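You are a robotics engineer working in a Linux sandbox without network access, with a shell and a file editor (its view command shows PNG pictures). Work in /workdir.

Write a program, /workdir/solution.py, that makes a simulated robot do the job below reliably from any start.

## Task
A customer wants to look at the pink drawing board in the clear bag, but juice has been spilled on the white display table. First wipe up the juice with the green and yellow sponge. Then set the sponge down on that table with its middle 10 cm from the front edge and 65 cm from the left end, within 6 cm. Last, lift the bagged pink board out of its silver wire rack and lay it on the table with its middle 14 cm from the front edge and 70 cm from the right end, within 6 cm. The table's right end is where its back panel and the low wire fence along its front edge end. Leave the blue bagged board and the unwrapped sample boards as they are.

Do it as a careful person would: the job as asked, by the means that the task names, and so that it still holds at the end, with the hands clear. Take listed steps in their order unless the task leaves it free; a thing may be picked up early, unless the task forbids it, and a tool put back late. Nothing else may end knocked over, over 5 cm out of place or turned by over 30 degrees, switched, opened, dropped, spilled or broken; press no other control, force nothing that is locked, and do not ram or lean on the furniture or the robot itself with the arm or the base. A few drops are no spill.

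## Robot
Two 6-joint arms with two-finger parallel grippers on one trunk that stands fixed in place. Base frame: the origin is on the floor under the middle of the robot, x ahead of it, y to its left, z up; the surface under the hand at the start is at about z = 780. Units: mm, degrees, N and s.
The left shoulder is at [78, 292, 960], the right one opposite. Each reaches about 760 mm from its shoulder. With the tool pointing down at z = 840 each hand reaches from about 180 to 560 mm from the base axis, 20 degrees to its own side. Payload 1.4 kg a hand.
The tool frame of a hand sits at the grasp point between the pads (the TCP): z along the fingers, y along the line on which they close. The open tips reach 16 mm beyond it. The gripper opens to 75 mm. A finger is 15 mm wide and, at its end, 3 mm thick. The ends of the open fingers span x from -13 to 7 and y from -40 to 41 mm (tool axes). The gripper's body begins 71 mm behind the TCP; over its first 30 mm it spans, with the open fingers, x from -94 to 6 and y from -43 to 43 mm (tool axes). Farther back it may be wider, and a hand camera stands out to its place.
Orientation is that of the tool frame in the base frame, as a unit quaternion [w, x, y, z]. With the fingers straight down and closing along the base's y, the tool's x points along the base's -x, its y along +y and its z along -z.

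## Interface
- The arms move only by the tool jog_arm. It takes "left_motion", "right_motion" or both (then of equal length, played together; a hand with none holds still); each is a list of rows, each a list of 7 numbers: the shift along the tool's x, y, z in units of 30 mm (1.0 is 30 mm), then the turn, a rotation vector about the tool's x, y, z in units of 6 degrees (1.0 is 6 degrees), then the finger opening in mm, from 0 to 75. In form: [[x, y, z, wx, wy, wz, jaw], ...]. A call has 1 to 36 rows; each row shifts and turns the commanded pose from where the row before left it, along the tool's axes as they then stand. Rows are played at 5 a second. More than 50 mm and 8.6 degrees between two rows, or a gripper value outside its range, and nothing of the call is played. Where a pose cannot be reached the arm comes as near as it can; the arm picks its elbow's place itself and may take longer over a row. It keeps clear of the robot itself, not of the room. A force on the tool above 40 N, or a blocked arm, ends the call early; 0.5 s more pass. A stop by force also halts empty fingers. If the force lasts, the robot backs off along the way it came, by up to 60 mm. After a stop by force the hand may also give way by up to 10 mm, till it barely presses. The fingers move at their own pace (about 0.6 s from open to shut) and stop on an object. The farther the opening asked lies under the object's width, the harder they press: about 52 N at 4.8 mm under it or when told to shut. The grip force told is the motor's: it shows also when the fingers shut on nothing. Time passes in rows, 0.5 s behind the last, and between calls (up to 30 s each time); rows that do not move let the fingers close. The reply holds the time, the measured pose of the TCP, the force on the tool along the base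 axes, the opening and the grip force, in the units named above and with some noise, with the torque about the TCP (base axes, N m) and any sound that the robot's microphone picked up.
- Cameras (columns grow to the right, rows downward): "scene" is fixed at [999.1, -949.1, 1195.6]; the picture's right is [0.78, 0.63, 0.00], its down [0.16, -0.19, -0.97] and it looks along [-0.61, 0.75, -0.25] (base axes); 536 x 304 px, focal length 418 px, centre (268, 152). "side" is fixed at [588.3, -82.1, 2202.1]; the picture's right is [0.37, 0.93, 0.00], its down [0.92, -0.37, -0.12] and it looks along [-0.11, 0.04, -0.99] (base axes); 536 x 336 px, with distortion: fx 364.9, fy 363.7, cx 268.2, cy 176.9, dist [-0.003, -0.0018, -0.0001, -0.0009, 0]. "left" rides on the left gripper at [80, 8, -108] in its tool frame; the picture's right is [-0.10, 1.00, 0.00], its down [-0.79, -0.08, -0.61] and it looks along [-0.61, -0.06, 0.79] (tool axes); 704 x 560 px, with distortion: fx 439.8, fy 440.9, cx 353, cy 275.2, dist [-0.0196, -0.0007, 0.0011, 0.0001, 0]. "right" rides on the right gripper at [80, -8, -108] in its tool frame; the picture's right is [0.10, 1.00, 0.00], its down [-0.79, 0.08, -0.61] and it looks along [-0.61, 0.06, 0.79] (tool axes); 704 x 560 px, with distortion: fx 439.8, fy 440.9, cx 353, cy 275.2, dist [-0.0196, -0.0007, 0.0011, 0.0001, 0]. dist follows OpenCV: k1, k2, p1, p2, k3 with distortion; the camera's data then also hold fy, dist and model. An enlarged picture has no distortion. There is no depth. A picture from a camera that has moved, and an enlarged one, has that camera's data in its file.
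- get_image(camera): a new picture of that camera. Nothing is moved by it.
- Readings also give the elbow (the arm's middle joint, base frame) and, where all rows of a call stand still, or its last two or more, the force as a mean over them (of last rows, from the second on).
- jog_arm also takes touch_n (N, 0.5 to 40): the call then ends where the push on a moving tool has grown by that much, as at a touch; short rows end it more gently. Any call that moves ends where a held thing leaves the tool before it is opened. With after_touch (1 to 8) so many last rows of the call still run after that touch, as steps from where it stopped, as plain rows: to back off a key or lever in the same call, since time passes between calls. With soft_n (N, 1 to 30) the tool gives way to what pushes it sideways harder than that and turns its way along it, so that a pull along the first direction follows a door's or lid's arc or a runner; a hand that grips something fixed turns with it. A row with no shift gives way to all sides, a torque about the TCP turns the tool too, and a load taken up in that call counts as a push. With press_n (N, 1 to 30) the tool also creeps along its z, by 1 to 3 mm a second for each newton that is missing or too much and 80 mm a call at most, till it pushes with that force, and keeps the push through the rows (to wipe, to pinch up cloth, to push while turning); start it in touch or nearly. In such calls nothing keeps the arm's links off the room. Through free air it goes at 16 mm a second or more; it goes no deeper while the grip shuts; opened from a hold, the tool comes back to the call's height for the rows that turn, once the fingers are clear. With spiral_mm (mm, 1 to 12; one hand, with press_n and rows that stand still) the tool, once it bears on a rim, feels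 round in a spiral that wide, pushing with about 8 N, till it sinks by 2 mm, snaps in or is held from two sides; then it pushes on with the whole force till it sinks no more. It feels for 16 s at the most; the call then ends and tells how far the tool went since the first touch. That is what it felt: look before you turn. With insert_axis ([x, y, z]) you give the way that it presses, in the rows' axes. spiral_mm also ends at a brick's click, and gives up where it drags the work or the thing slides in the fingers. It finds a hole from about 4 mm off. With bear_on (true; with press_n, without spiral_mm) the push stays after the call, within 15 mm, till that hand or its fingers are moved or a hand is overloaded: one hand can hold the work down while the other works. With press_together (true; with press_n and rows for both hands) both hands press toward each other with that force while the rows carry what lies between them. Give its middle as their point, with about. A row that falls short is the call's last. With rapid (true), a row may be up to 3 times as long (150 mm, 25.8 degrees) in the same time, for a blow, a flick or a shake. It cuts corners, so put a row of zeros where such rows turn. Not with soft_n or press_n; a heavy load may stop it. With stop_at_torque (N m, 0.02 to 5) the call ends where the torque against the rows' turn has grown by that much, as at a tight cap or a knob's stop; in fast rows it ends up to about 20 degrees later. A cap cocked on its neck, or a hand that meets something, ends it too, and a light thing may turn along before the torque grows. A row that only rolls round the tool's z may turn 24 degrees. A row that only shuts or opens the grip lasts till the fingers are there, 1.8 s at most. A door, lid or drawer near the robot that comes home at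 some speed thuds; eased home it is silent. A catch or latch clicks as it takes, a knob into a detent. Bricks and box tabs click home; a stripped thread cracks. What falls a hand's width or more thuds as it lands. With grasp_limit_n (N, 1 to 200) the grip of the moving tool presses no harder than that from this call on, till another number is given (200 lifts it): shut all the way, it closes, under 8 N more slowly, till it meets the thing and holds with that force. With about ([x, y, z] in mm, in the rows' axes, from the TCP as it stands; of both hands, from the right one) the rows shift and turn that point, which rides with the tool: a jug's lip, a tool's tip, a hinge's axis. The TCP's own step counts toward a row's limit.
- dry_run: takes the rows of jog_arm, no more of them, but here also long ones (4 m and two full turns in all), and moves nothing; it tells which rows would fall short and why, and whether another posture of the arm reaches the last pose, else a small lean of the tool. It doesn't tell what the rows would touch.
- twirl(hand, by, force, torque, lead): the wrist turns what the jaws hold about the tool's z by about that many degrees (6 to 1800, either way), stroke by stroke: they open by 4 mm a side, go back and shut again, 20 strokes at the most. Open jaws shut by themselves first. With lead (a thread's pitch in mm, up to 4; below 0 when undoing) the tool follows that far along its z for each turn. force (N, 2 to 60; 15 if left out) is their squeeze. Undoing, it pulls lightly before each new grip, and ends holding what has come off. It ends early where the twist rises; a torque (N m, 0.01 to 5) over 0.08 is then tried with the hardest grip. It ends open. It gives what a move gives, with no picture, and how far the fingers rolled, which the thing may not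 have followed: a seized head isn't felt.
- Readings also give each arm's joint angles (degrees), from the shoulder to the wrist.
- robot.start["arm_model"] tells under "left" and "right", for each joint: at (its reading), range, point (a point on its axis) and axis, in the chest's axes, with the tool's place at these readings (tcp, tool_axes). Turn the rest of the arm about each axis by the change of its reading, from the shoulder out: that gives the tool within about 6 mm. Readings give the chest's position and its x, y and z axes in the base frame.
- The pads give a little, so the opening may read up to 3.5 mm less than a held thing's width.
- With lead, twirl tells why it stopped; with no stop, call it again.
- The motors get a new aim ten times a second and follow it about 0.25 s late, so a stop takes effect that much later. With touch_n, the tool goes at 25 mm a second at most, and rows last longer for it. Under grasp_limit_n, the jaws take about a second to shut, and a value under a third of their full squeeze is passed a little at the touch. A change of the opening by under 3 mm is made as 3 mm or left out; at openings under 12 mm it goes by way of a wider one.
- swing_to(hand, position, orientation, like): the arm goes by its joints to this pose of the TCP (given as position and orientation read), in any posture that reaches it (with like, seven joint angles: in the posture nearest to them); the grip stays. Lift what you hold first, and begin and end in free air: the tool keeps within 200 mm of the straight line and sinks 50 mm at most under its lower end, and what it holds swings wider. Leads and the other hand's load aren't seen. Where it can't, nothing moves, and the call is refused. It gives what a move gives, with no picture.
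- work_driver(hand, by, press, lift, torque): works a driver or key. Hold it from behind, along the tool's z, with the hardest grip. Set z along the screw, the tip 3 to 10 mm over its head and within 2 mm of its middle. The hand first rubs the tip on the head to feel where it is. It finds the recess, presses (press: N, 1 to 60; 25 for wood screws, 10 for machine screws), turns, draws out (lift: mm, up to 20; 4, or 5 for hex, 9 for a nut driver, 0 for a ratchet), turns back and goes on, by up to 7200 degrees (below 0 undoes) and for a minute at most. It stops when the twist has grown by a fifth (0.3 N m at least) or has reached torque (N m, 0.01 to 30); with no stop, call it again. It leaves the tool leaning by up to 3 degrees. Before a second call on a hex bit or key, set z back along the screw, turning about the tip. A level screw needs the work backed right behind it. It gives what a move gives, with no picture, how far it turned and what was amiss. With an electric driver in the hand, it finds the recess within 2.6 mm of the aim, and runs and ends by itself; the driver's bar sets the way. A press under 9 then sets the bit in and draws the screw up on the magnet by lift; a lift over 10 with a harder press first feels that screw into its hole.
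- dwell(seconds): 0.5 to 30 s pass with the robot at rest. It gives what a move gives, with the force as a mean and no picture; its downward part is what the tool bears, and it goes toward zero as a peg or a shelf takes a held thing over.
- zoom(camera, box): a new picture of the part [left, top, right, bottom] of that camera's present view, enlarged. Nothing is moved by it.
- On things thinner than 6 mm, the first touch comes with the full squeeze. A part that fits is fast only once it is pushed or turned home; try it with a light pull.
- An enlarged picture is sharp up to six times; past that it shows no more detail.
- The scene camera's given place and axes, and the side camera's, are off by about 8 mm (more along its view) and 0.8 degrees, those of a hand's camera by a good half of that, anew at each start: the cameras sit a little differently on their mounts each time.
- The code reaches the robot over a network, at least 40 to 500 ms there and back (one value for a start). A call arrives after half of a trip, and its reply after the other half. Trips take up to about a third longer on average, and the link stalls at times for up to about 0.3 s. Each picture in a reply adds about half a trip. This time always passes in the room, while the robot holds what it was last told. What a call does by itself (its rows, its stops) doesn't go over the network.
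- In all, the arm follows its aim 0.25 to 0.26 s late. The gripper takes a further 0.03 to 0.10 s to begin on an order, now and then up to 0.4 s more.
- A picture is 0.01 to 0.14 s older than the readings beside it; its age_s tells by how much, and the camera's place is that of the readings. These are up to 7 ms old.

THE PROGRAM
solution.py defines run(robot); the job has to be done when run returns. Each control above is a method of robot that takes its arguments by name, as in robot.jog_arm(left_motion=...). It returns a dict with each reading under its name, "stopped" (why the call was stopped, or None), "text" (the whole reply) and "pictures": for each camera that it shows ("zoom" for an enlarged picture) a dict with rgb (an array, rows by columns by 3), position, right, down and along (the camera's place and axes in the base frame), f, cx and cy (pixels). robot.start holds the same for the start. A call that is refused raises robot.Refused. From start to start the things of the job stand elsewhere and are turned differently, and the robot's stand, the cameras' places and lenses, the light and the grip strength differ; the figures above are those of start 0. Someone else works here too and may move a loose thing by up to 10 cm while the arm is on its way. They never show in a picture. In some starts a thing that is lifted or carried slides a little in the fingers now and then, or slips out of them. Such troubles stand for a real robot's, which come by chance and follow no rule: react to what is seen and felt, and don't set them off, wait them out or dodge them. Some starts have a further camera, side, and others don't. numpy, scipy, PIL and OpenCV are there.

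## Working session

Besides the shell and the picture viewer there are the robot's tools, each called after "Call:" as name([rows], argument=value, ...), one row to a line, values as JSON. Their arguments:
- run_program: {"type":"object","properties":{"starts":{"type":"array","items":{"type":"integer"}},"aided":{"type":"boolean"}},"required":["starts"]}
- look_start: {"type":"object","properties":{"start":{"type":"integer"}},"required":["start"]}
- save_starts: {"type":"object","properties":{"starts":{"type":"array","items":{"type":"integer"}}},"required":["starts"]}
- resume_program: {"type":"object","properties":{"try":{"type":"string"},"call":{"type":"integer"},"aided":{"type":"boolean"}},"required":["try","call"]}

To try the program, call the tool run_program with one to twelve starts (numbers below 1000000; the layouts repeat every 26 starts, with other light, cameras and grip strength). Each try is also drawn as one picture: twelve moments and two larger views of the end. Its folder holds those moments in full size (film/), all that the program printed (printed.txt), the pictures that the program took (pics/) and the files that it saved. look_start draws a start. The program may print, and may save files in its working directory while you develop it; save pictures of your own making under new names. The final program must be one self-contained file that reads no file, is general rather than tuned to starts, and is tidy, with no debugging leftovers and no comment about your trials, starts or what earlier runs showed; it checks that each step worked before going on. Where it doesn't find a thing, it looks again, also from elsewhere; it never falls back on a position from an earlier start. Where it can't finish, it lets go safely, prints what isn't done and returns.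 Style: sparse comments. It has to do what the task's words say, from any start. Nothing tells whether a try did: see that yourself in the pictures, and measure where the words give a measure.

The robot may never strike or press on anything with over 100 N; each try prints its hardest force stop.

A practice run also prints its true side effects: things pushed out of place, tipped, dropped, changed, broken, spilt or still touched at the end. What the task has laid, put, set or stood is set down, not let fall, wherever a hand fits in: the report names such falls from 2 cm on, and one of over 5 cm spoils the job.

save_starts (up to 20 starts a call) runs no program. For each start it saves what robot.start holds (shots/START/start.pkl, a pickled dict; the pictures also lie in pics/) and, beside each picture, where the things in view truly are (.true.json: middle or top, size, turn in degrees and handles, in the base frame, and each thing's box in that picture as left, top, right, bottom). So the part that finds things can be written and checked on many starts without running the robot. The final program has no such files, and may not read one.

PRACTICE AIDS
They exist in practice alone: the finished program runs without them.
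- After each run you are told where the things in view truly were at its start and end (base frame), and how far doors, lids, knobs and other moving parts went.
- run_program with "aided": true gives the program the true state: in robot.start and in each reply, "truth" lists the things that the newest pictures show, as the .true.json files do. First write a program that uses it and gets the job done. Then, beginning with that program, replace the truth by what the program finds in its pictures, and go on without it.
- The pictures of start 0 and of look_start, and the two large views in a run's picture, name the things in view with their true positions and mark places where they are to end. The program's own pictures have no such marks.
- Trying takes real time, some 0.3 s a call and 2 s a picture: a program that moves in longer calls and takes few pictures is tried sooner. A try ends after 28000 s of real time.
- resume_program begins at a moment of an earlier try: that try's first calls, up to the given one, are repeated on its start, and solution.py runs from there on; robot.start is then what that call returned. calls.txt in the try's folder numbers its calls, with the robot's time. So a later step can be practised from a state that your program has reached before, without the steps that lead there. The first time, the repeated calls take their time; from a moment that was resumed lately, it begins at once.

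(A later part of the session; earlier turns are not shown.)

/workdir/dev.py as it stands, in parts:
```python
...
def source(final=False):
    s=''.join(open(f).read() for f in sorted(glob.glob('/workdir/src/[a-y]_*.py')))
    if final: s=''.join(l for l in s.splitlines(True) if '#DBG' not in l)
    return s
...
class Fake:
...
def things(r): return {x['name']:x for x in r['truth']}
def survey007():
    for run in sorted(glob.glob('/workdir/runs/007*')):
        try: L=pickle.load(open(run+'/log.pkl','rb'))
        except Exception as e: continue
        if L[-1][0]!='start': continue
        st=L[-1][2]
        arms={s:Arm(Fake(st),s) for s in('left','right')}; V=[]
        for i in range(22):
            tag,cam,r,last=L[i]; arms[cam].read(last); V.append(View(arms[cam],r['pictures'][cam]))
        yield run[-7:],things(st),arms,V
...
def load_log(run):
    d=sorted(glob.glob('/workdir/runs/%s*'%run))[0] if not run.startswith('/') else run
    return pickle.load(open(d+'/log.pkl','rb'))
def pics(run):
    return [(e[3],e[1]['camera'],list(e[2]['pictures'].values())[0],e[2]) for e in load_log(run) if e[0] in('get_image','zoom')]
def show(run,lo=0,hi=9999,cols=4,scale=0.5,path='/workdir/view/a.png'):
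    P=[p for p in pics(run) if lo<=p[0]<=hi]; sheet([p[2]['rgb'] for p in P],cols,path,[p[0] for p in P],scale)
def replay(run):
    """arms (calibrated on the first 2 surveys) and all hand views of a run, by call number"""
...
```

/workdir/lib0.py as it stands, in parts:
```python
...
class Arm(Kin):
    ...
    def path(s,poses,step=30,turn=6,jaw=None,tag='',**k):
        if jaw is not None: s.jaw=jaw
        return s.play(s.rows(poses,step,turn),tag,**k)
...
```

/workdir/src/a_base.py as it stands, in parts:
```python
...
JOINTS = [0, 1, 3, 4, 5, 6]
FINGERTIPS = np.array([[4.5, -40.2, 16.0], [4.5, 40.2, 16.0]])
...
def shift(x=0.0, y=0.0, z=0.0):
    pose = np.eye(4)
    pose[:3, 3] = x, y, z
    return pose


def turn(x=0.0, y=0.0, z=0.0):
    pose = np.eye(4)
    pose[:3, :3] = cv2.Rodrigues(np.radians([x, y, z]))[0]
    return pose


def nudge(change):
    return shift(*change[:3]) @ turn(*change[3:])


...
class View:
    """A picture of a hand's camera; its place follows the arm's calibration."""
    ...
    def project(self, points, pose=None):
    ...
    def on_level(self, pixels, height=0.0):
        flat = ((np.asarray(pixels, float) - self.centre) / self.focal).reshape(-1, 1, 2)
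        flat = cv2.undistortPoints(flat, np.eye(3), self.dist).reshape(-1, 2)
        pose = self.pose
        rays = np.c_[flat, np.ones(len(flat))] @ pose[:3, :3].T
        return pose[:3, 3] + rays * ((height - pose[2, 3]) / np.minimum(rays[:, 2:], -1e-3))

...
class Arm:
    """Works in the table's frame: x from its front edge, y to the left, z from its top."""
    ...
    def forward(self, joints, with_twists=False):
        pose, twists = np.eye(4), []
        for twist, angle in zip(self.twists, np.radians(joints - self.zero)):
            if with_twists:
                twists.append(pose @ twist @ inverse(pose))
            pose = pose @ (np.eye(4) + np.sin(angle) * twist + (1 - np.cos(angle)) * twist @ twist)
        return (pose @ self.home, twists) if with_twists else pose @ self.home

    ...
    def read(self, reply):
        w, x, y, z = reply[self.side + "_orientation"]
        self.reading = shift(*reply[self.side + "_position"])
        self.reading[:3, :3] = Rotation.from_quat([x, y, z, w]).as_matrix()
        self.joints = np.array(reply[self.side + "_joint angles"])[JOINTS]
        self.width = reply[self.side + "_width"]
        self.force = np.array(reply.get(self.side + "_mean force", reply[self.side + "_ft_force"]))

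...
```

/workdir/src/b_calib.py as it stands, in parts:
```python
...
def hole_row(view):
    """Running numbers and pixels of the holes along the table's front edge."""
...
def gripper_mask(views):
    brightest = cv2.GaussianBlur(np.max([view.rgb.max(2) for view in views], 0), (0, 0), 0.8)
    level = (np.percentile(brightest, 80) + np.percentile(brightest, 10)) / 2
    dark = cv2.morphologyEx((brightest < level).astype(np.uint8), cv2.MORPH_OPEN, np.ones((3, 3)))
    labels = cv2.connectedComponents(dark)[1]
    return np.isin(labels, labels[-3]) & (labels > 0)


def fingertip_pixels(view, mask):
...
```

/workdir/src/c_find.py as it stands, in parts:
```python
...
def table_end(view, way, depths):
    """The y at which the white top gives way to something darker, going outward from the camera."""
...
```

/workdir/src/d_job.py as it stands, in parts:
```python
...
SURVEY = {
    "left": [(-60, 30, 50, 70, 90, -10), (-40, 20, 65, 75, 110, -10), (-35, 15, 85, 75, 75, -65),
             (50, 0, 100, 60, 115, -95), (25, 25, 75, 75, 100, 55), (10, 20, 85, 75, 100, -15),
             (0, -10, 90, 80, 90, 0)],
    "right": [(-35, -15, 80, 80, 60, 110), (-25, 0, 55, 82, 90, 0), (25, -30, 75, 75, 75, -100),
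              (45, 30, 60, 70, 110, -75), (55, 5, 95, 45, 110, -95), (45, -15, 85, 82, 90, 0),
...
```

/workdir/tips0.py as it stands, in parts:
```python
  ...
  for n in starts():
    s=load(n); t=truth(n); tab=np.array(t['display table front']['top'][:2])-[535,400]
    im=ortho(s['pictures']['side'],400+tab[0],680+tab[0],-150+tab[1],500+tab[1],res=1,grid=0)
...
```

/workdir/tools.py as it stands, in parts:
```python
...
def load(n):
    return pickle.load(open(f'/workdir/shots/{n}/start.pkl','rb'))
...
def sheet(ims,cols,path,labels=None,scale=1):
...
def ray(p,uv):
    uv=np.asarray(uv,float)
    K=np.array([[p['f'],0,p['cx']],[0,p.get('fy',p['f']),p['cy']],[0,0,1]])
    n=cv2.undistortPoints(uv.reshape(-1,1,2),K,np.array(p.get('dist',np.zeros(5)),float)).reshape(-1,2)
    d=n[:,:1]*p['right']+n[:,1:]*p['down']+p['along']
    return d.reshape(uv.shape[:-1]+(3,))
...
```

```bash
cd /workdir && cat > /tmp/c1.py <<'E'
import sys; sys.path.insert(0,'/workdir')
from dev import *
import io, contextlib, os
D=[]
for run in sorted(glob.glob('runs/013*')+glob.glob('runs/014*')):
    L=pickle.load(open(run+'/log.pkl','rb'))
    if len(L)<30: continue
    st=L[0][1]; arms,V,T=replay(os.path.abspath(run))
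    front=things(st)['display table front']['top'][0]-140; dy=things(st)['display table front']['top'][1]-400
    for s,a in arms.items():
        vs=[v for v in V.values() if v.arm is a][:len(SURVEY[s])]
        rows=[(v,hole_row(v)) for v in vs]; rows=[(v,r) for v,r in rows if r and abs(v.on_level(r[1])[:,0].mean()-29)<30]
        tips=fingertip_pixels(vs[0],gripper_mask(vs))
        ends=[(k,table_end(v,*((1,(45,200)) if s=='left' else(-1,(400,740))))) for k,v in enumerate(vs[:2])]
        E=[(vs[k].joints,vs[k].project([120 if s=='left' else 570,e,0.])) for k,e in ends if e is not None]
        cam=dict(focal=vs[0].focal,centre=vs[0].centre,dist=vs[0].dist)
        D.append(dict(run=run[5:],side=s,start={k:v for k,v in st.items() if k!='pictures'}|{'pictures':{s:{k:v for k,v in st['pictures'][s].items() if k!='rgb'}}},cam=cam,tips=tips,dy=dy,front=front,ends=E,
          x0=np.r_[a.bias,a.mount,a.origin[0],a.origin[2]-780],rows=[(v.joints,n,p,np.mean(v.on_level(p)[:,1]-25*n)) for v,(n,p) in rows]))
pickle.dump(D,open('/tmp/cal.pkl','wb')); print(len(D))
E
python /tmp/c1.py; cat > /tmp/c2.py <<'E'
import sys; sys.path.insert(0,'/workdir')
from dev import *
D=pickle.load(open('/tmp/cal.pkl','rb'))
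def grav(a,q):
    r=np.radians; p2=r(q[1]); p4=r(q[1]+q[2]); p5=r(q[1]+q[2]+q[3])
    t5=np.sin(p5)*np.sin(r(q[4])); t4=np.sin(p4)+0.3*t5; t2=np.sin(p2)+0.7*t4; t6=np.cos(p5)*np.cos(r(q[4]))
    return np.array([0,t2,t4,t5,t6,0])
EX={'none':[], 'base':[2,2,0,0],'flex':[0]*4+[0,1.5,1.5,2,2,0],'gain':[0]*10+[.02]*6,'links':[0]*16+[4,4],'f':[0]*18+[.01],'tool':[0]*19+[2,2]}
def fit(d,names,truth=False,extra=None,mrot=0.5):
    a=Arm(Fake(d['start']),d['side']); v=View.__new__(View); v.__dict__.update(d['cam']); v.arm=a; f0=v.focal.copy()
    sc=np.zeros(21)
    for n in names: sc[:len(EX[n])]+=EX[n]
    idx=np.flatnonzero(sc); spread=np.array([3,1,1,2.5,2.5,2.5,5,5,5,mrot,mrot,mrot]); nr=len(d['rows'])
    def cam(q,x):
        e=np.zeros(21); e[idx]=x[15+nr:]*sc[idx]; v.focal=f0*(1+e[18])
        qq=q+x[:6]+e[4:10]*grav(a,q)+e[10:16]*(q-[0,0,80,70,90,0]); P=a.forward(qq); r=np.radians
        P=shift(*(turn(z=qq[0]*(1))[:3,:3]@(e[16]*np.array([np.sin(r(qq[1])),0,np.cos(r(qq[1]))])+e[17]*np.array([np.sin(r(qq[1]+qq[2])),0,np.cos(r(qq[1]+qq[2]))]))))@P
        c=[60,300*(1 if a.side=='left' else -1),920]
        return shift(-x[12],0,-780-x[13])@shift(*c)@turn(e[0],e[1])@shift(*np.negative(c))@P@turn(e[19],e[20])@a.eye@nudge(x[6:12])
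    def res(x):
        o=[x[:12]/spread,[x[13]/5],x[15+nr:],(v.project(FINGERTIPS,a.eye@nudge(x[6:12]))-d['tips']).ravel()/2]
        for (q,n,p,_),f in zip(d['rows'],x[15:]):
            o.append((v.project(np.outer(f+25*n,[0,1,0])+[29,0,0],cam(q,x))-p).ravel()/(0.3*np.sqrt(len(n)))); o.append([7*np.sin((f-x[14])*np.pi/25)])
        return np.concatenate(o)
    F=np.array([r[3] for r in d['rows']]); ph=np.angle(np.exp(2j*np.pi*F/25).sum())*25/2/np.pi
    f=least_squares(res,np.r_[d['x0'],ph,F,np.zeros(len(idx))],loss='soft_l1',f_scale=2,max_nfev=25); x=f.x
    ends=[]
    for q,px in d['ends']:
        P=cam(q,x); ray=P[:3,:3]@np.r_[cv2.undistortPoints(((px-v.centre)/v.focal).reshape(1,1,2),np.eye(3),v.dist).ravel(),1]
        ends.append((P[:3,3]-ray*P[2,3]/ray[2])[1]-d['dy']-(1100 if a.side=='left' else -700))
    return f.cost,np.mean(ends),(x[14]-d['dy'])%25,x,x[15+nr:]*sc[idx]
if __name__=='__main__':
    print([d['run'][9:]+d['side'][0] for d in D])
    for names in [['none']]+[[n] for n in EX if n!='none']:
        R=[fit(d,names) for d in D]; print(names,'sum',round(sum(r[0] for r in R)),'cost',[round(r[0]) for r in R]); print('     end',[round(r[1]) for r in R])
        if names==['none']: print('   phase',[round(r[2]) for r in R])
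E
python /tmp/c2.py
```

```text
20
['0l', '0r', '4l', '4r', '1l', '1r', '10l', '10r', '14l', '14r', '15l', '15r', '2l', '2r', '5l', '5r', '8l', '8r', '9l', '9r']
['none'] sum 626 cost [34, 12, 26, 21, 28, 27, 19, 33, 33, 16, 51, 40, 21, 45, 19, 14, 75, 70, 28, 14]
     end [7, 10, 1, 2, -4, 3, 1, 16, -3, 10, 2, 6, -1, 1, -2, 6, 6, 23, -1, 2]
   phase [10, 7, 5, 5, 3, 7, 7, 8, 1, 24, 3, 6, 4, 10, 4, 3, 6, 11, 2, 3]
['base'] sum 535 cost [33, 12, 26, 19, 23, 26, 17, 29, 33, 15, 41, 37, 19, 38, 17, 13, 31, 65, 28, 14]
     end [6, 6, 1, -1, -1, 1, 2, 10, -3, 1, -1, 8, 0, 7, -2, -1, 3, 21, -1, 1]
['flex'] sum 466 cost [29, 10, 24, 13, 27, 16, 14, 22, 30, 13, 42, 27, 18, 19, 15, 13, 51, 51, 23, 12]
     end [6, 8, 0, 4, -5, 8, 0, 15, -5, 12, -1, 15, -2, 2, -3, 6, 0, 39, -3, 3]
['gain'] sum 383 cost [26, 11, 18, 11, 12, 13, 9, 21, 25, 11, 39, 27, 10, 23, 8, 12, 28, 51, 17, 12]
     end [5, 11, 0, 5, -4, 9, -1, 16, -5, 16, -3, 16, -3, 8, -4, 8, -4, 32, -3, 0]
['links'] sum 591 cost [32, 12, 25, 19, 26, 23, 18, 30, 32, 16, 50, 37, 19, 38, 19, 14, 71, 68, 27, 14]
     end [6, 11, 1, 6, -5, 10, 1, 21, -4, 9, 1, 16, -2, 10, -2, 6, 6, 30, -2, 4]
['f'] sum 604 cost [29, 12, 23, 20, 26, 26, 18, 32, 33, 16, 49, 38, 21, 44, 17, 14, 75, 69, 27, 14]
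     end [6, 10, 0, 2, -5, 3, 1, 16, -3, 10, 1, 6, -1, 2, -3, 6, 7, 22, -2, 2]
['tool'] sum 620 cost [34, 12, 26, 20, 28, 27, 18, 33, 33, 16, 50, 40, 20, 44, 19, 14, 75, 70, 27, 14]
     end [7, 10, 1, 2, -4, 3, 1, 16, -3, 10, 2, 7, -1, 2, -2, 6, 6, 23, -1, 2]
```

```bash
cd /workdir && python - <<'E'
import sys; sys.path.insert(0,'/workdir')
from dev import *
for run in ('014_start8','014_start15','014_start10','014_start5','014_start2'):
    L=load_log(run); out=[]
    for a,b in zip(L[1:38],L[2:39]):
        if b[0]=='get_image' and a[0]=='jog_arm':
            s=b[1]['camera']; d=np.abs(np.subtract(b[2][s+'_joint angles'],a[2][s+'_joint angles'])).max()
            out.append((d,b[2]['clock']-a[2]['clock'],b[2]['pictures'][s].get('age_s',0)))
    o=np.array(out); print(run,'dq',o[:,0].round(1).tolist(),'dt %.2f age %.2f'%(o[:,1].mean(),o[:,2].mean()))
arms,V,T=replay('014_start8'); ims=[]
for n in [k for k in V if V[k].arm.side=='right'][:3]+[k for k in V if V[k].arm.side=='left'][3:6]:
    im=V[n].rgb.copy(); r=hole_row(V[n])
    if r:
        for p in r[1]: cv2.circle(im,tuple(np.round(p).astype(int).tolist()),6,(255,0,0),1)
        P=V[n].on_level(r[1]); print(n,'x',P[[0,len(P)//2,-1],0],'y%25',((P[:,1]-P[0,1]+12.5)%25-12.5)[::3])
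    for p in fingertip_pixels(V[n],gripper_mask([v for v in V.values() if v.arm is V[n].arm][:7])): cv2.drawMarker(im,tuple(np.round(p).astype(int).tolist()),(0,255,0),0,9)
    ims.append(im)
sheet(ims,3,'view/a.png',None,0.7)
E
```

```text
Traceback (most recent call last):
  File "<stdin>", line 7, in <module>
KeyError: 'right_joint angles'
```

```bash
cd /workdir && python - <<'E'
import sys; sys.path.insert(0,'/workdir')
from dev import *
for run in ('014_start5','014_start15','014_start10','014_start2','014_start8'):
    L=load_log(run); out=[]; arms,V,T=replay(run)
    for a,b in zip(L[1:38],L[2:39]):
        if b[0]=='get_image' and a[0]=='jog_arm':
            s=b[1]['camera']; d=np.abs(V[b[3]].joints-np.array(a[2][s+'_joint angles'])[JOINTS]).max()
            out.append((d,b[2].get('clock',0)-a[2]['clock'],b[2]['pictures'][s].get('age_s',0)))
    o=np.array(out); print(run,'dq',o[:,0].round(1).tolist(),'dt %.2f age %.2f'%(o[:,1].mean(),o[:,2].mean()))
ims=[]
for n in [k for k in V if V[k].arm.side=='right'][:3]+[k for k in V if V[k].arm.side=='left'][3:6]:
    im=V[n].rgb.copy(); r=hole_row(V[n])
    if r:
        for p in r[1]: cv2.circle(im,tuple(np.round(p).astype(int).tolist()),6,(255,0,0),1)
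        P=V[n].on_level(r[1]); print(n,'x',P[[0,len(P)//2,-1],0],'y%25',((P[:,1]-P[0,1]+12.5)%25-12.5)[::3])
    for p in fingertip_pixels(V[n],gripper_mask([v for v in V.values() if v.arm is V[n].arm][:7])): cv2.drawMarker(im,tuple(np.round(p).astype(int).tolist()),(0,255,0),0,9)
    ims.append(im)
sheet(ims,3,'view/a.png',None,0.7)
E
```

```text
014_start5 dq [0.2, 0.1, 0.6, 0.1, 0.2, 0.1, 0.2, 0.1, 0.1, 0.6, 0.3, 0.2, 0.2, 0.5, 0.1, 0.2] dt -37.41 age 0.04
014_start15 dq [0.3, 0.2, 0.3, 0.2, 0.2, 0.1, 0.1, 0.2, 0.1, 0.3, 0.3, 0.2, 0.2, 0.1, 0.1, 0.1] dt -38.91 age 0.03
014_start10 dq [0.2, 0.2, 0.9, 0.2, 0.2, 0.2, 0.1, 0.1, 0.1, 0.1, 0.1, 0.1, 0.2, 0.1, 0.1, 0.2] dt -37.66 age 0.03
014_start2 dq [0.2, 0.2, 0.3, 0.5, 0.1, 0.2, 0.1, 0.1, 0.1, 0.2, 0.1, 0.1, 0.1, 0.1, 0.1, 0.1] dt -36.26 age 0.04
014_start8 dq [0.5, 0.2, 0.4, 0.3, 0.3, 0.3, 0.2, 0.3, 0.2, 0.1, 0.1, 0.1, 0.2, 0.1, 0.1, 0.1] dt -36.19 age 0.04
10 x [29.2 27.9 26.6] y%25 [ 0.  -1.8 -4.1 -6.5 11.1  7.9]
31 x [29.4 29.3 28.3] y%25 [ 0.  -0.  -0.1  0.2  3.2  5.   7.3]
33 x [29.3 28.6 27.8] y%25 [ 0.  -1.  -1.8 -1.9 -1.4 -0.6]
35 x [-93.2 -92.9 -92.5] y%25 [ 0.   8.5 -3.3 10.1]
```

View /workdir/view/a.png

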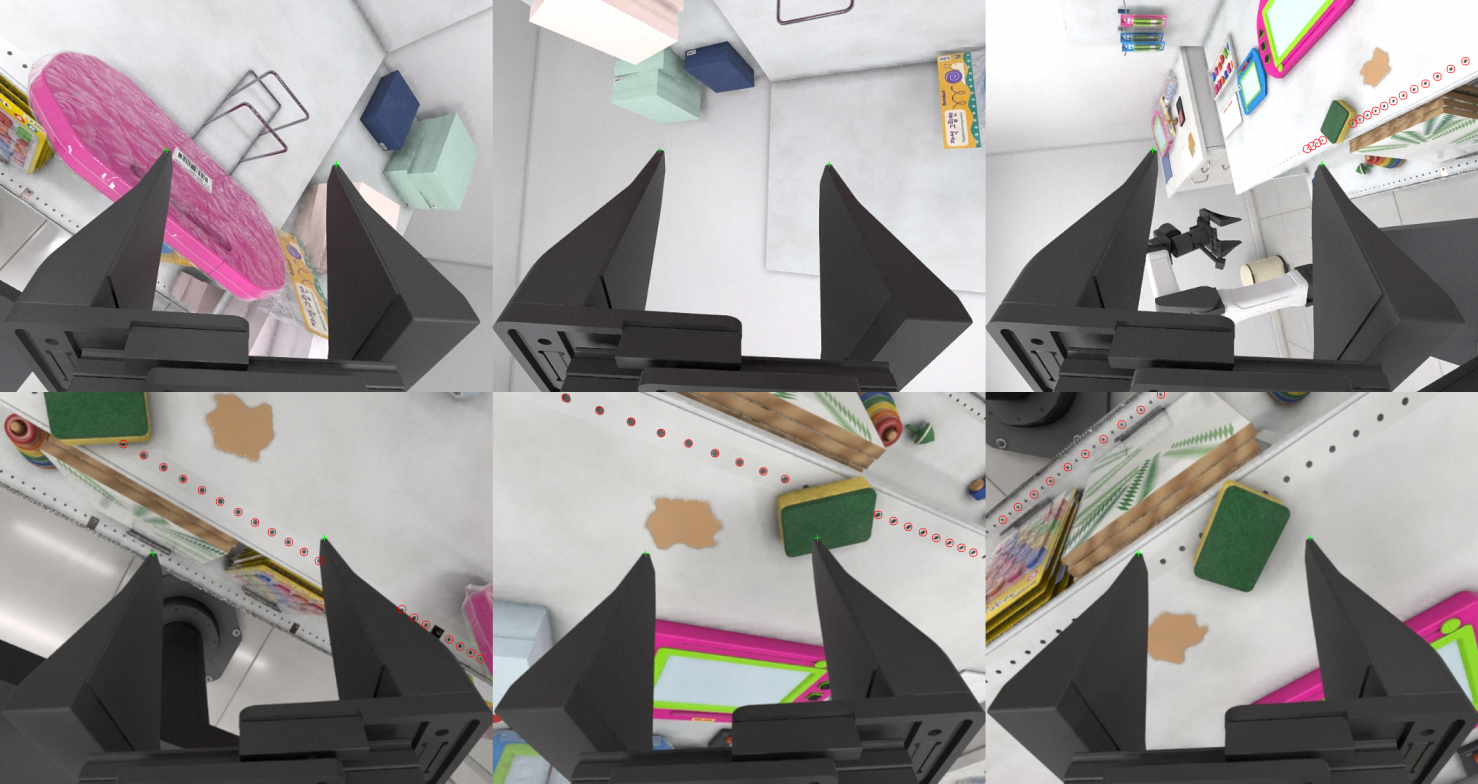

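```bash
cd /workdir && ls && cat src/a_base.py
```

```text
build.py
calib0.py
calib1.py
dbg.sh
dev.py
exp
kin.py
lib0.py
pics
plan1.py
plan2.py
runs
shots
solution.py
src
start0
tips0.py
tools.py
view
"""Wipe up the juice, put the sponge away, and lay the bagged board on the display table."""
import cv2
import numpy as np
from scipy import ndimage
from scipy.optimize import least_squares
from scipy.spatial.transform import Rotation

TABLE_HEIGHT = 780.0
HOLE_PITCH = 25.0
HOLE_INSET = 29.0
SPONGE = (90.0, 60.0, 32.0)
BOARD = (458.0, 291.0, 36.0)
BOARD_OUTLINE = [(125, 142), (191, 91), (209, 57), (225, -15), (216, -79), (203, -104), (168, -139)]
BOARD_SHELL = 27.0
OPEN = 75.0
JOINTS = [0, 1, 3, 4, 5, 6]
FINGERTIPS = np.array([[4.5, -40.2, 16.0], [4.5, 40.2, 16.0]])


class Trouble(Exception):
    pass


class Slipped(Trouble):
    pass


# ---------------------------------------------------------------- geometry

def shift(x=0.0, y=0.0, z=0.0):
    pose = np.eye(4)
    pose[:3, 3] = x, y, z
    return pose


def turn(x=0.0, y=0.0, z=0.0):
    pose = np.eye(4)
    pose[:3, :3] = cv2.Rodrigues(np.radians([x, y, z]))[0]
    return pose


def nudge(change):
    return shift(*change[:3]) @ turn(*change[3:])


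def axes(x, y, z, origin=(0, 0, 0)):
    return np.vstack([np.column_stack([x, y, z, origin]), [0, 0, 0, 1]]).astype(float)


def inverse(pose):
    return np.linalg.inv(pose)


def apply(pose, points):
    return np.asarray(points, float) @ pose[:3, :3].T + pose[:3, 3]


def difference(a, b):
    """The shift and the turn from pose a to pose b, in a's axes."""
    step = inverse(a) @ b
    return np.r_[step[:3, 3], Rotation.from_matrix(step[:3, :3]).as_rotvec(degrees=True)]


def between(a, b, step, angle):
    change = difference(a, b)
    count = int(max(np.linalg.norm(change[:3]) / step, np.linalg.norm(change[3:]) / angle)) + 1
    return [a @ nudge(change * (k + 1) / count) for k in range(count)]


DOWN = turn(y=180)


# ---------------------------------------------------------------- cameras

def camera_pose(picture):
    return axes(picture["right"], picture["down"], picture["along"], picture["position"])


class View:
    """A picture of a hand's camera; its place follows the arm's calibration."""

    def __init__(self, arm, picture):
        self.arm, self.rgb = arm, picture["rgb"]
        self.joints = arm.solve(camera_pose(picture) @ inverse(arm.eye), arm.joints)[0]
        self.focal = np.array([picture["f"], picture.get("fy", picture["f"])])
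        self.centre = np.array([picture["cx"], picture["cy"]]) - 0.5
        self.dist = np.array(picture.get("dist", np.zeros(5)), float)
        self.size = np.array(self.rgb.shape[1::-1])

    @property
    def pose(self):
        return self.arm.true(self.joints) @ self.arm.eye @ nudge(self.arm.mount)

    def project(self, points, pose=None):
        local = apply(inverse(self.pose if pose is None else pose), points)
        flat = np.clip(local[..., :2] / np.maximum(local[..., 2:], 1e-3), -20, 20)
        x, y = flat[..., 0], flat[..., 1]
        k1, k2, p1, p2, k3 = self.dist
        r = np.minimum(x * x + y * y, 1.5)
        bend = np.stack([2 * p1 * x * y + p2 * (r + 2 * x * x), p1 * (r + 2 * y * y) + 2 * p2 * x * y], -1)
        return self.centre + self.focal * (flat * (1 + r * (k1 + r * (k2 + r * k3)))[..., None] + bend)

    def on_level(self, pixels, height=0.0):
        flat = ((np.asarray(pixels, float) - self.centre) / self.focal).reshape(-1, 1, 2)
        flat = cv2.undistortPoints(flat, np.eye(3), self.dist).reshape(-1, 2)
        pose = self.pose
        rays = np.c_[flat, np.ones(len(flat))] @ pose[:3, :3].T
        return pose[:3, 3] + rays * ((height - pose[2, 3]) / np.minimum(rays[:, 2:], -1e-3))

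    def depths(self, height):
        """For each pixel, the x at which its ray meets a level."""
        pixels = grid(*(np.arange(2, size, 4) for size in self.size))[..., :2].transpose(1, 0, 2)
        coarse = self.on_level(pixels, height)[:, 0].reshape(pixels.shape[:2])
        return cv2.resize(coarse, tuple(self.size.tolist()))

    def sample(self, image, points):
        """The image's values at points in space, and which of the points are in clear sight."""
        pixels = self.project(points).astype(np.float32)
        clear = cv2.remap((~self.arm.hidden).astype(np.uint8), pixels, None, cv2.INTER_NEAREST) > 0
        return cv2.remap(image, pixels, None, cv2.INTER_LINEAR), clear


def grid(xs, ys, height=0.0):
    return np.stack(np.meshgrid(xs, ys, [height], indexing="ij"), -1)[:, :, 0].astype(float)


# ---------------------------------------------------------------- arms

class Arm:
    """Works in the table's frame: x from its front edge, y to the left, z from its top."""

    def __init__(self, robot, side):
        self.robot, self.side = robot, side
        model, chest = robot.start["arm_model"][side], np.array(robot.start["chest position"])
        self.zero = np.array(model["at"])[JOINTS]
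        self.limits = np.array(model["range"])[JOINTS]
        self.twists = []
        for point, axis in zip(np.array(model["point"])[JOINTS] + chest, np.array(model["axis"])[JOINTS]):
            twist = np.zeros((4, 4))
            twist[:3, :3] = np.cross(np.eye(3), axis / np.linalg.norm(axis))
            twist[:3, 3] = -twist[:3, :3] @ point
            self.twists.append(twist)
        self.home = shift(*(model["tcp"] + chest))
        self.home[:3, :3] = Rotation.from_matrix(np.transpose(model["tool_axes"])).as_matrix()
        self.bias, self.mount, self.sag = np.zeros((3, 6))
        self.origin = np.array([0.0, 0.0, TABLE_HEIGHT])
        self.read(robot.start)
        self.aim, self.jaw, self.least_width = self.joints, min(self.width, OPEN), -OPEN
        self.eye = inverse(self.reading) @ camera_pose(robot.start["pictures"][side])

    def forward(self, joints, with_twists=False):
        pose, twists = np.eye(4), []
        for twist, angle in zip(self.twists, np.radians(joints - self.zero)):
            if with_twists:
                twists.append(pose @ twist @ inverse(pose))
            pose = pose @ (np.eye(4) + np.sin(angle) * twist + (1 - np.cos(angle)) * twist @ twist)
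        return (pose @ self.home, twists) if with_twists else pose @ self.home

    def true(self, joints):
        return shift(*-self.origin) @ self.forward(joints + self.bias)

    def solve(self, goal, seed):
        """Joint angles for a pose, and whether they reach it."""
        joints = np.array(seed, float)
        for _ in range(30):
            pose, twists = self.forward(joints, True)
            error = np.r_[goal[:3, 3] - pose[:3, 3], 300 * cv2.Rodrigues(goal[:3, :3] @ pose[:3, :3].T)[0].ravel()]
            if np.linalg.norm(error) < 0.05:
                return joints, True
            slope = np.array([np.r_[t[:3] @ pose[:, 3], 300 * t[[2, 0, 1], [1, 2, 0]]] for t in twists])
            change = np.degrees(np.linalg.solve(slope @ slope.T + 25 * np.eye(6), slope @ error))
            joints += change / max(1, np.abs(change).max() / 15)
        return joints, False

    def room(self, joints):
        return np.minimum(joints - self.limits[:, 0], self.limits[:, 1] - joints).min()

    def posture(self, goal, seed=None):
        """The command for a true pose, and the degrees left to the nearest joint limit."""
        joints, reached = self.solve(shift(*self.origin) @ goal, (self.aim if seed is None else seed) + self.bias - self.sag)
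        joints = joints - self.bias + self.sag
        return joints, self.room(joints) if reached else -99.0

    def read(self, reply):
        w, x, y, z = reply[self.side + "_orientation"]
        self.reading = shift(*reply[self.side + "_position"])
        self.reading[:3, :3] = Rotation.from_quat([x, y, z, w]).as_matrix()
        self.joints = np.array(reply[self.side + "_joint angles"])[JOINTS]
        self.width = reply[self.side + "_width"]
        self.force = np.array(reply.get(self.side + "_mean force", reply[self.side + "_ft_force"]))

    @property
    def pose(self):
        return self.true(self.joints)

    @property
    def target(self):
        return self.true(self.aim - self.sag)

    def play(self, postures, **options):
        """Returns why the motion was stopped, or None."""
        for first in range(0, len(postures), 36):
            part = postures[first:first + 36]
            poses = [self.forward(joints) for joints in [self.aim] + part]
            rows = [(difference(a, b) / [30, 30, 30, 6, 6, 6]).tolist() + [float(self.jaw)]
                    for a, b in zip(poses, poses[1:])]
            reply = self.robot.jog_arm(**{self.side + "_motion": rows}, **options)
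            self.read(reply)
            self.aim = part[-1]
            stopped = reply["stopped"] or ("out of reach" if "out of reach" in reply["text"] else None)
            note(self.side, 'play', len(rows), options, 'p', self.pose[:3, 3], 'err', difference(self.target, self.pose), 'q', self.joints, 'F', self.force, 'w', self.width, stopped or '')  #DBG
            if stopped:
                self.aim = self.joints + self.sag
                return stopped
        return None

    def plan(self, goals, step, angle):
        postures, last = [self.aim], self.target
        for goal in goals:
            for pose in between(last, goal, step, angle):
                joints, room = self.posture(pose, postures[-1])
                if room < min(0.5, self.room(self.aim) - 1):
                    note('unreachable', pose[:3, 3], joints, room)  #DBG
                    raise Trouble("a pose is out of the %s arm's reach" % self.side)
                postures.append(joints)
            last = goal
        return postures[1:]

    def move(self, *goals, step=30, angle=6, **options):
        self.expect_free(self.play(self.plan(goals, step, angle), **options))

    def swing(self, joints, step=42, angle=7.5):
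        way = np.linspace(self.aim, joints, 201)
        postures, last = [], self.forward(self.aim)
        for here, ahead in zip(way, way[1:]):
            change = difference(last, self.forward(ahead))
            if np.linalg.norm(change[:3]) > step or np.linalg.norm(change[3:]) > angle:
                postures.append(here)
                last = self.forward(here)
        self.expect_free(self.play(postures + [way[-1]]))

    def settle(self, goal, tolerance=2.0, tries=3):
        """Takes up the joints' sag, in free air."""
        for _ in range(tries):
            error = difference(goal, self.pose)
            if np.linalg.norm(error[:3]) < tolerance and np.linalg.norm(error[3:]) < tolerance:
                return
            self.sag = self.aim - self.joints
            self.move(goal, step=10, angle=3)

    def grip(self, opening, least_width=-OPEN, **options):
        self.jaw, self.least_width = opening, least_width
        self.play([self.aim] * 3, **options)

    def expect_free(self, stopped):
        if self.jaw == 0 and self.width < self.least_width:
            raise Slipped("the %s hand lost what it held" % self.side)
        if stopped:
            raise Trouble("the %s arm was stopped: %s" % (self.side, stopped))

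    def look(self):
        return View(self, self.robot.get_image(camera=self.side)["pictures"][self.side])

    def looks(self, postures, rounds=3):
        """Views from the given postures, then from others beside them."""
        for aside in (0, 8, -8)[:rounds]:
            for joints in postures:
                self.swing(np.add(joints, [aside, -abs(aside) / 2, 0, 0, 0, 0]))
                yield self.look()
```

```bash
cd /workdir && cat src/b_calib.py src/c_find.py
```

```text
# ---------------------------------------------------------------- calibration on the table's holes

def dark_spots(view):
    grey = cv2.cvtColor(view.rgb, cv2.COLOR_RGB2GRAY)
    ground = cv2.medianBlur(grey, 31).astype(np.float32)
    dark = np.clip(1 - cv2.GaussianBlur(grey.astype(np.float32), (0, 0), 0.7) / np.maximum(ground, 1), 0, 1)
    mask = (dark > 0.2) & (ground > 0.55 * np.percentile(ground, 90))
    _, labels, stats, _ = cv2.connectedComponentsWithStats(mask.astype(np.uint8))
    corner, size, area = stats[:, :2], stats[:, 2:4], stats[:, 4]
    good = (area >= 3) & (area < 400) & (area > 0.45 * size.prod(1)) & (size.max(1) < 3 * size.min(1))
    good &= (corner > 0).all(1) & (corner + size < view.size).all(1)
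    return np.reshape(ndimage.center_of_mass(dark, labels, np.flatnonzero(good)), (-1, 2))[:, ::-1]


def row_model(row, points):
    """Where the hole of a given number lies, for evenly spaced holes seen in perspective."""
    k, places = np.array(list(row), float), points[list(row.values())]
    middle = places.mean(0)
    terms = np.c_[np.kron(np.c_[np.ones_like(k), k], np.eye(2)), -((places - middle) * k[:, None]).ravel()]
    fit = np.linalg.lstsq(np.r_[terms, [[0, 0, 0, 0, 40]]], np.r_[(places - middle).ravel(), 0], rcond=None)[0]
    return lambda number: middle + (fit[:2] + fit[2:4] * number) / (1 + fit[4] * number)


def follow_row(points, first, second):
    row = {0: first, 1: second}
    for way, number in ((1, 1), (-1, 0)):
        missed = 0
        while missed < (7 if len(row) > 5 else 1):
            number += way
            distance = np.linalg.norm(points - row_model(row, points)(number), axis=1)
            if distance.min() < 2.2:
                row[number], missed = distance.argmin(), 0
            else:
                missed += 1
    return row


def hole_row(view):
    """Running numbers and pixels of the holes along the table's front edge."""
    pixels = dark_spots(view)
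    if len(pixels) < 8:
        return None
    points = view.on_level(pixels)[:, :2]
    near = np.linalg.norm(points - view.pose[:2, 3], axis=1) < 800
    pixels, points = pixels[near], points[near]
    steps = points[None] - points[:, None]
    length = np.linalg.norm(steps, axis=2)
    rows, used = [], set()
    for first, second in zip(*np.nonzero((np.abs(length / HOLE_PITCH - 1) < 0.3) & (steps[..., 1] > 0.9 * length))):
        row = {} if first in used else follow_row(points, first, second)
        if len(row) >= 8 and len(row) > 0.6 * np.ptp(list(row)):
            used |= set(row.values())
            rows.append(row)
    if not rows:
        return None
    # the shelf below has holes too, nearer to the robot
    front = max(points[list(row.values()), 0].mean() for row in rows)
    row = max((row for row in rows if points[list(row.values()), 0].mean() > front - 40), key=len)
    return np.array(list(row)), pixels[list(row.values())]


def gripper_mask(views):
    brightest = cv2.GaussianBlur(np.max([view.rgb.max(2) for view in views], 0), (0, 0), 0.8)
    level = (np.percentile(brightest, 80) + np.percentile(brightest, 10)) / 2
    dark = cv2.morphologyEx((brightest < level).astype(np.uint8), cv2.MORPH_OPEN, np.ones((3, 3)))
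    labels = cv2.connectedComponents(dark)[1]
    return np.isin(labels, labels[-3]) & (labels > 0)


def fingertip_pixels(view, mask):
    tips = []
    for column, _ in view.project(FINGERTIPS, view.arm.eye).astype(int):
        rows, columns = np.nonzero(mask[:, column - 70:column + 70])
        tip = rows < rows.min() + 6
        tips.append([columns[tip].mean() + column - 70, rows.min() - 0.5])
    return np.array(tips)


def calibrate(arm, views):
    """Fits the joints' bias, the camera's mount and the table's place to the holes and the fingertips."""
    arm.bias, arm.mount, arm.origin = np.zeros(6), np.zeros(6), np.array([0.0, 0.0, TABLE_HEIGHT])
    seen = [(view, *row) for view, row in zip(views, map(hole_row, views)) if row]
    depths = np.array([view.on_level(pixels)[:, 0].mean() for view, _, pixels in seen])
    seen = [row for row, depth in zip(seen, depths) if abs(depth - np.median(depths)) < 70]
    if len(seen) < 4:
        return False
    mask = gripper_mask(views)
    tips = fingertip_pixels(views[0], mask)
    arm.hidden = cv2.dilate(mask.astype(np.uint8), np.ones((9, 9))) > 0
    spread = np.array([3, 1, 1, 2.5, 2.5, 2.5, 5, 5, 5, 0.5, 0.5, 0.5])

    def residuals(values, tie):
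        arm.bias, arm.mount = values[:6], values[6:12]
        front, rise, phase = values[12:15]
        arm.origin = np.array([front, 0, TABLE_HEIGHT + rise])
        errors = [values[:12] / spread, [rise / 5]]
        errors.append((views[0].project(FINGERTIPS, arm.eye @ nudge(arm.mount)) - tips).ravel() / 2)
        for (view, numbers, pixels), first in zip(seen, values[15:]):
            holes = np.outer(first + numbers * HOLE_PITCH, [0, 1, 0]) + [HOLE_INSET, 0, 0]
            errors.append((view.project(holes) - pixels).ravel() / (0.3 * np.sqrt(len(numbers))))
            errors.append([tie * np.sin((first - phase) * np.pi / HOLE_PITCH)])
        return np.concatenate(errors)

    firsts = [np.mean(view.on_level(pixels)[:, 1] - numbers * HOLE_PITCH) for view, numbers, pixels in seen]
    values = np.r_[np.zeros(12), arm.origin[0] + np.median(depths) - HOLE_INSET, 0, 0, firsts]
    values = least_squares(residuals, values, args=(0,), loss="soft_l1", f_scale=2).x
    values[14] = np.angle(np.exp(2j * np.pi * values[15:] / HOLE_PITCH).sum()) * HOLE_PITCH / (2 * np.pi)
    note('phases', (values[15:] - values[14] + 12.5) % 25 - 12.5, 'front', values[12:15])  #DBG
    fit = least_squares(residuals, values, args=(7,), loss="soft_l1", f_scale=2)
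    residuals(fit.x, 0)
    note(arm.side, 'calibrated', 'cost', round(fit.cost, 1), fit.x[:15], 'tips', fit.fun[13:17] * 2, [(len(n), float(np.abs(v.project(np.outer(o + n * HOLE_PITCH, [0, 1, 0]) + [HOLE_INSET, 0, 0]) - p).max().round(1))) for (v, n, p), o in zip(seen, fit.x[15:])])  #DBG
    return fit.cost < 12 * len(seen)


# ---------------------------------------------------------------- finding things

def colours(view):
    """Hue (degrees), saturation and brightness, with the table's white as the reference."""
    pixels = view.rgb[::4, ::4].reshape(-1, 3).astype(np.float32)
    plain = pixels[pixels.min(1) > 0.75 * pixels.max(1)]
    white = np.median(plain[plain.sum(1) >= np.percentile(plain.sum(1), 70)], axis=0)
    return cv2.cvtColor(cv2.GaussianBlur(view.rgb.astype(np.float32) / white, (0, 0), 0.8), cv2.COLOR_RGB2HSV)


def tinted(hsv, hues, saturation, brightness=(0.1, 9)):
    return (((hsv[..., 0] - hues[0]) % 360 < (hues[1] - hues[0]) % 360) & (hsv[..., 1] > saturation)
            & (hsv[..., 2] > brightness[0]) & (hsv[..., 2] < brightness[1]))


def tidy(mask):
    return ndimage.binary_closing(ndimage.binary_opening(mask, np.ones((3, 3))), np.ones((5, 5)))


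def blobs(mask, least):
    count, labels, stats, _ = cv2.connectedComponentsWithStats(mask.astype(np.uint8))
    return [labels == k for k in 1 + np.argsort(-stats[1:, 4]) if stats[k, 4] >= least]


def table_end(view, way, depths):
    """The y at which the white top gives way to something darker, going outward from the camera."""
    ys = view.pose[1, 3] + way * np.arange(0, 700, 2.0)
    grey, clear = view.sample(view.rgb.mean(2), grid(np.arange(*depths, 3.0), ys))
    shown = clear.mean(0) > 0.5
    profile = np.array([np.median(grey[clear[:, k], k]) if shown[k] else np.nan for k in range(len(ys))])
    windows = np.lib.stride_tricks.sliding_window_view(profile, 13)
    drop = np.nan_to_num(1 - np.median(windows[:, 8:], axis=1) / np.median(windows[:, :5], axis=1))
    steps = np.flatnonzero(drop > 0.05)
    if not len(steps):
        return None
    first = steps[0] + 4
    return ys[first + np.nanargmin(np.diff(profile[first:first + 10]))] + way


def juice(view, xs, ys, saturation):
    """Which points of a patch of the table are wet, and which are in clear sight."""
    hsv = colours(view)
    wet, clear = view.sample(tinted(hsv, (15, 43), saturation, (0.6, 9)).astype(np.float32), grid(xs, ys))
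    return cv2.morphologyEx(((wet > 0.5) & clear).astype(np.uint8), cv2.MORPH_OPEN, np.ones((3, 3))) > 0, clear


def find_spill(view):
    xs, ys = np.arange(10, 280, 2.0), np.arange(-300, 800, 2.0)
    wet, clear = juice(view, xs, ys, 0.12)
    for blob in blobs(wet, 150)[:1]:
        if clear[ndimage.binary_dilation(blob, iterations=4)].all():
            return grid(xs, ys)[blob]
    return None


def rim(view, blob):
    """Pixels on a blob's outer edge that are not cut off by the gripper or the picture's border."""
    contour = max(cv2.findContours(blob.astype(np.uint8), cv2.RETR_EXTERNAL, cv2.CHAIN_APPROX_NONE)[0], key=len)[:, 0]
    free = ndimage.binary_erosion(~view.arm.hidden, iterations=2)[contour[:, 1], contour[:, 0]]
    outer = outside(contour, contour) > -1.5
    pixels = contour[free & outer].astype(float)
    return pixels[::len(pixels) // 120 + 1]


def outside(pixels, corners):
    """How far each pixel lies outside the convex hull of the corners."""
    hull = corners[cv2.convexHull(np.float32(corners), returnPoints=False)[:, 0]].astype(float)
    sides = np.roll(hull, -1, axis=0) - hull
    normals = sides[:, ::-1] * [1, -1] / np.maximum(np.linalg.norm(sides, axis=1, keepdims=True), 1e-9)
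    return (pixels @ normals.T - (normals * hull).sum(1)).max(1)


def slab(outline, thickness):
    """The corners of a flat body from the right half of its outline."""
    return np.array([[side * x, y, face * thickness / 2] for x, y in outline for side in (1, -1) for face in (1, -1)])


def fit_body(corners, rims, guess, spread):
    """The pose at which a convex body's outline meets the rims seen, and the misfit in mm."""
    cameras = [view.pose for view, _ in rims]
    scales = [np.linalg.norm(camera[:3, 3] - guess[:3, 3]) / view.focal[0] for camera, (view, _) in zip(cameras, rims)]

    def misses(values):
        body = apply(guess @ nudge(values * spread), corners)
        return np.concatenate([scale * (outside(pixels, view.project(body, camera)) + 0.5)
                               for (view, pixels), camera, scale in zip(rims, cameras, scales)])

    values = np.zeros(6)
    for loss in ("soft_l1", "cauchy"):
        values = least_squares(lambda v: np.r_[misses(v), 2 * v], values, loss=loss, f_scale=2, max_nfev=40).x
    return guess @ nudge(values * spread), np.percentile(np.abs(misses(values)), 70)


def filled(view, blob, body):
    """The share of a body's outline that a blob fills, and the share that is in sight."""
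    outline = cv2.convexHull(view.project(body).astype(np.int32))
    shown = (cv2.fillConvexPoly(np.zeros(blob.shape, np.uint8), outline, 1) > 0) & ~view.arm.hidden
    return (blob & shown).sum() / max(shown.sum(), 1), shown.sum() / max(cv2.contourArea(outline), 1)


def find_sponge(view):
    """The sponge's pose (x along its length) and its width and height as it lies."""
    hsv = colours(view)
    green = tinted(hsv, (85, 160), 0.2, (0.1, 0.7))
    mask = (green | tinted(hsv, (42, 85), 0.35, (0.1, 1.0))) & (view.depths(0) > -30) & (view.depths(SPONGE[2]) < 400)
    found = []
    for blob in blobs(tidy(mask) & ~view.arm.hidden, 500)[:8]:
        points = view.on_level(np.argwhere(blob)[::7, ::-1], SPONGE[2] / 2)[:, :2]
        middle, sides, angle = cv2.minAreaRect(np.float32(points))
        pixels = rim(view, blob)
        if not (-15 < middle[0] < 330 and 30 < min(sides) and max(sides) < 170 and len(pixels) > 30):
            continue
        for width, height in (SPONGE[1:], SPONGE[:0:-1]):
            x, y = SPONGE[0] / 2, width / 2
            corners = slab([(x, y - 4), (x - 4, y), (x, 4 - y), (x - 4, -y)], height)
            for yaw in (angle, angle + 90):
                guess = shift(*middle, height / 2) @ turn(z=yaw)
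                pose, misfit = fit_body(corners, [(view, pixels)], guess, np.array([50, 50, 0, 0, 0, 45]))
                share, shown = filled(view, blob, apply(pose, corners))
                if misfit < 2.5 and share > 0.75 and shown > 0.7:
                    found.append((misfit + (height > width), pose, width, height))
    note('sponge', [(round(m, 1), p[:3, 3], round(np.degrees(np.arctan2(p[1, 0], p[0, 0]))), w) for m, p, w, h in found])  #DBG
    return min(found, key=lambda fit: fit[0])[1:] if found else None


def find_board(views, guesses, spread):
    """The board's pose (x along its length, y to its handle, z out of its back), or None."""
    corners = slab(BOARD_OUTLINE, BOARD_SHELL) + [0, 0, (BOARD[2] - BOARD_SHELL) / 2]
    masks = [tidy(tinted(colours(view), (300, 352), 0.25)) for view in views]
    guesses = np.array(guesses)
    pose = guesses[np.argmax(sum(contrast(view, mask, guesses) for view, mask in zip(views, masks)))]
    for gate in (35, 12):
        rims = [(view, rim_near(view, mask, apply(pose, corners), gate)) for view, mask in zip(views, masks)]
        rims = [(view, pixels) for view, pixels in rims if len(pixels) >= 30]
        if len(rims) < len(views):
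            return None
        pose, misfit = fit_body(corners, rims, pose, np.array(spread, float))
    score = contrast(views[0], masks[0], pose[None])[0]
    note('board', pose[:3, 3], 'axes', pose[:3, 0] * 57.3, pose[:3, 2] * 57.3, 'misfit', round(misfit, 1), 'score', round(score, 2))  #DBG
    return pose if misfit < 4 and score > 0.4 else None


def contrast(view, mask, poses):
    """For each pose, how much more of the mask lies just inside the board's outline than just outside."""
    ring = np.array(BOARD_OUTLINE + [(-x, y) for x, y in BOARD_OUTLINE[::-1]], float)
    ring = np.vstack(np.linspace(ring, np.roll(ring, 1, axis=0), 3, endpoint=False))
    score = 0
    for sign, margin in ((1, -15), (-1, 35)):
        points = np.c_[ring * (1 + 2 * margin / np.array(BOARD[:2])), np.zeros(len(ring))]
        values, clear = view.sample(mask.astype(np.float32), points @ poses[:, :3, :3].transpose(0, 2, 1) + poses[:, None, :3, 3])
        score = score + sign * (values * clear).mean(1)
    return score


def rim_near(view, mask, body, gate):
    """Pixels on the mask's outer edges that lie within some millimetres of a body's outline."""
    contours = cv2.findContours(mask.astype(np.uint8), cv2.RETR_EXTERNAL, cv2.CHAIN_APPROX_NONE)[0]
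    pixels = np.vstack([np.zeros((0, 1, 2), int), *contours])[:, 0]
    free = ndimage.binary_erosion(~view.arm.hidden, iterations=4)[pixels[:, 1], pixels[:, 0]]
    scale = np.linalg.norm(view.pose[:3, 3] - body.mean(0)) / view.focal[0]
    pixels = pixels[free & (np.abs(outside(pixels, view.project(body))) * scale < gate)].astype(float)
    return pixels[::len(pixels) // 150 + 1]
```

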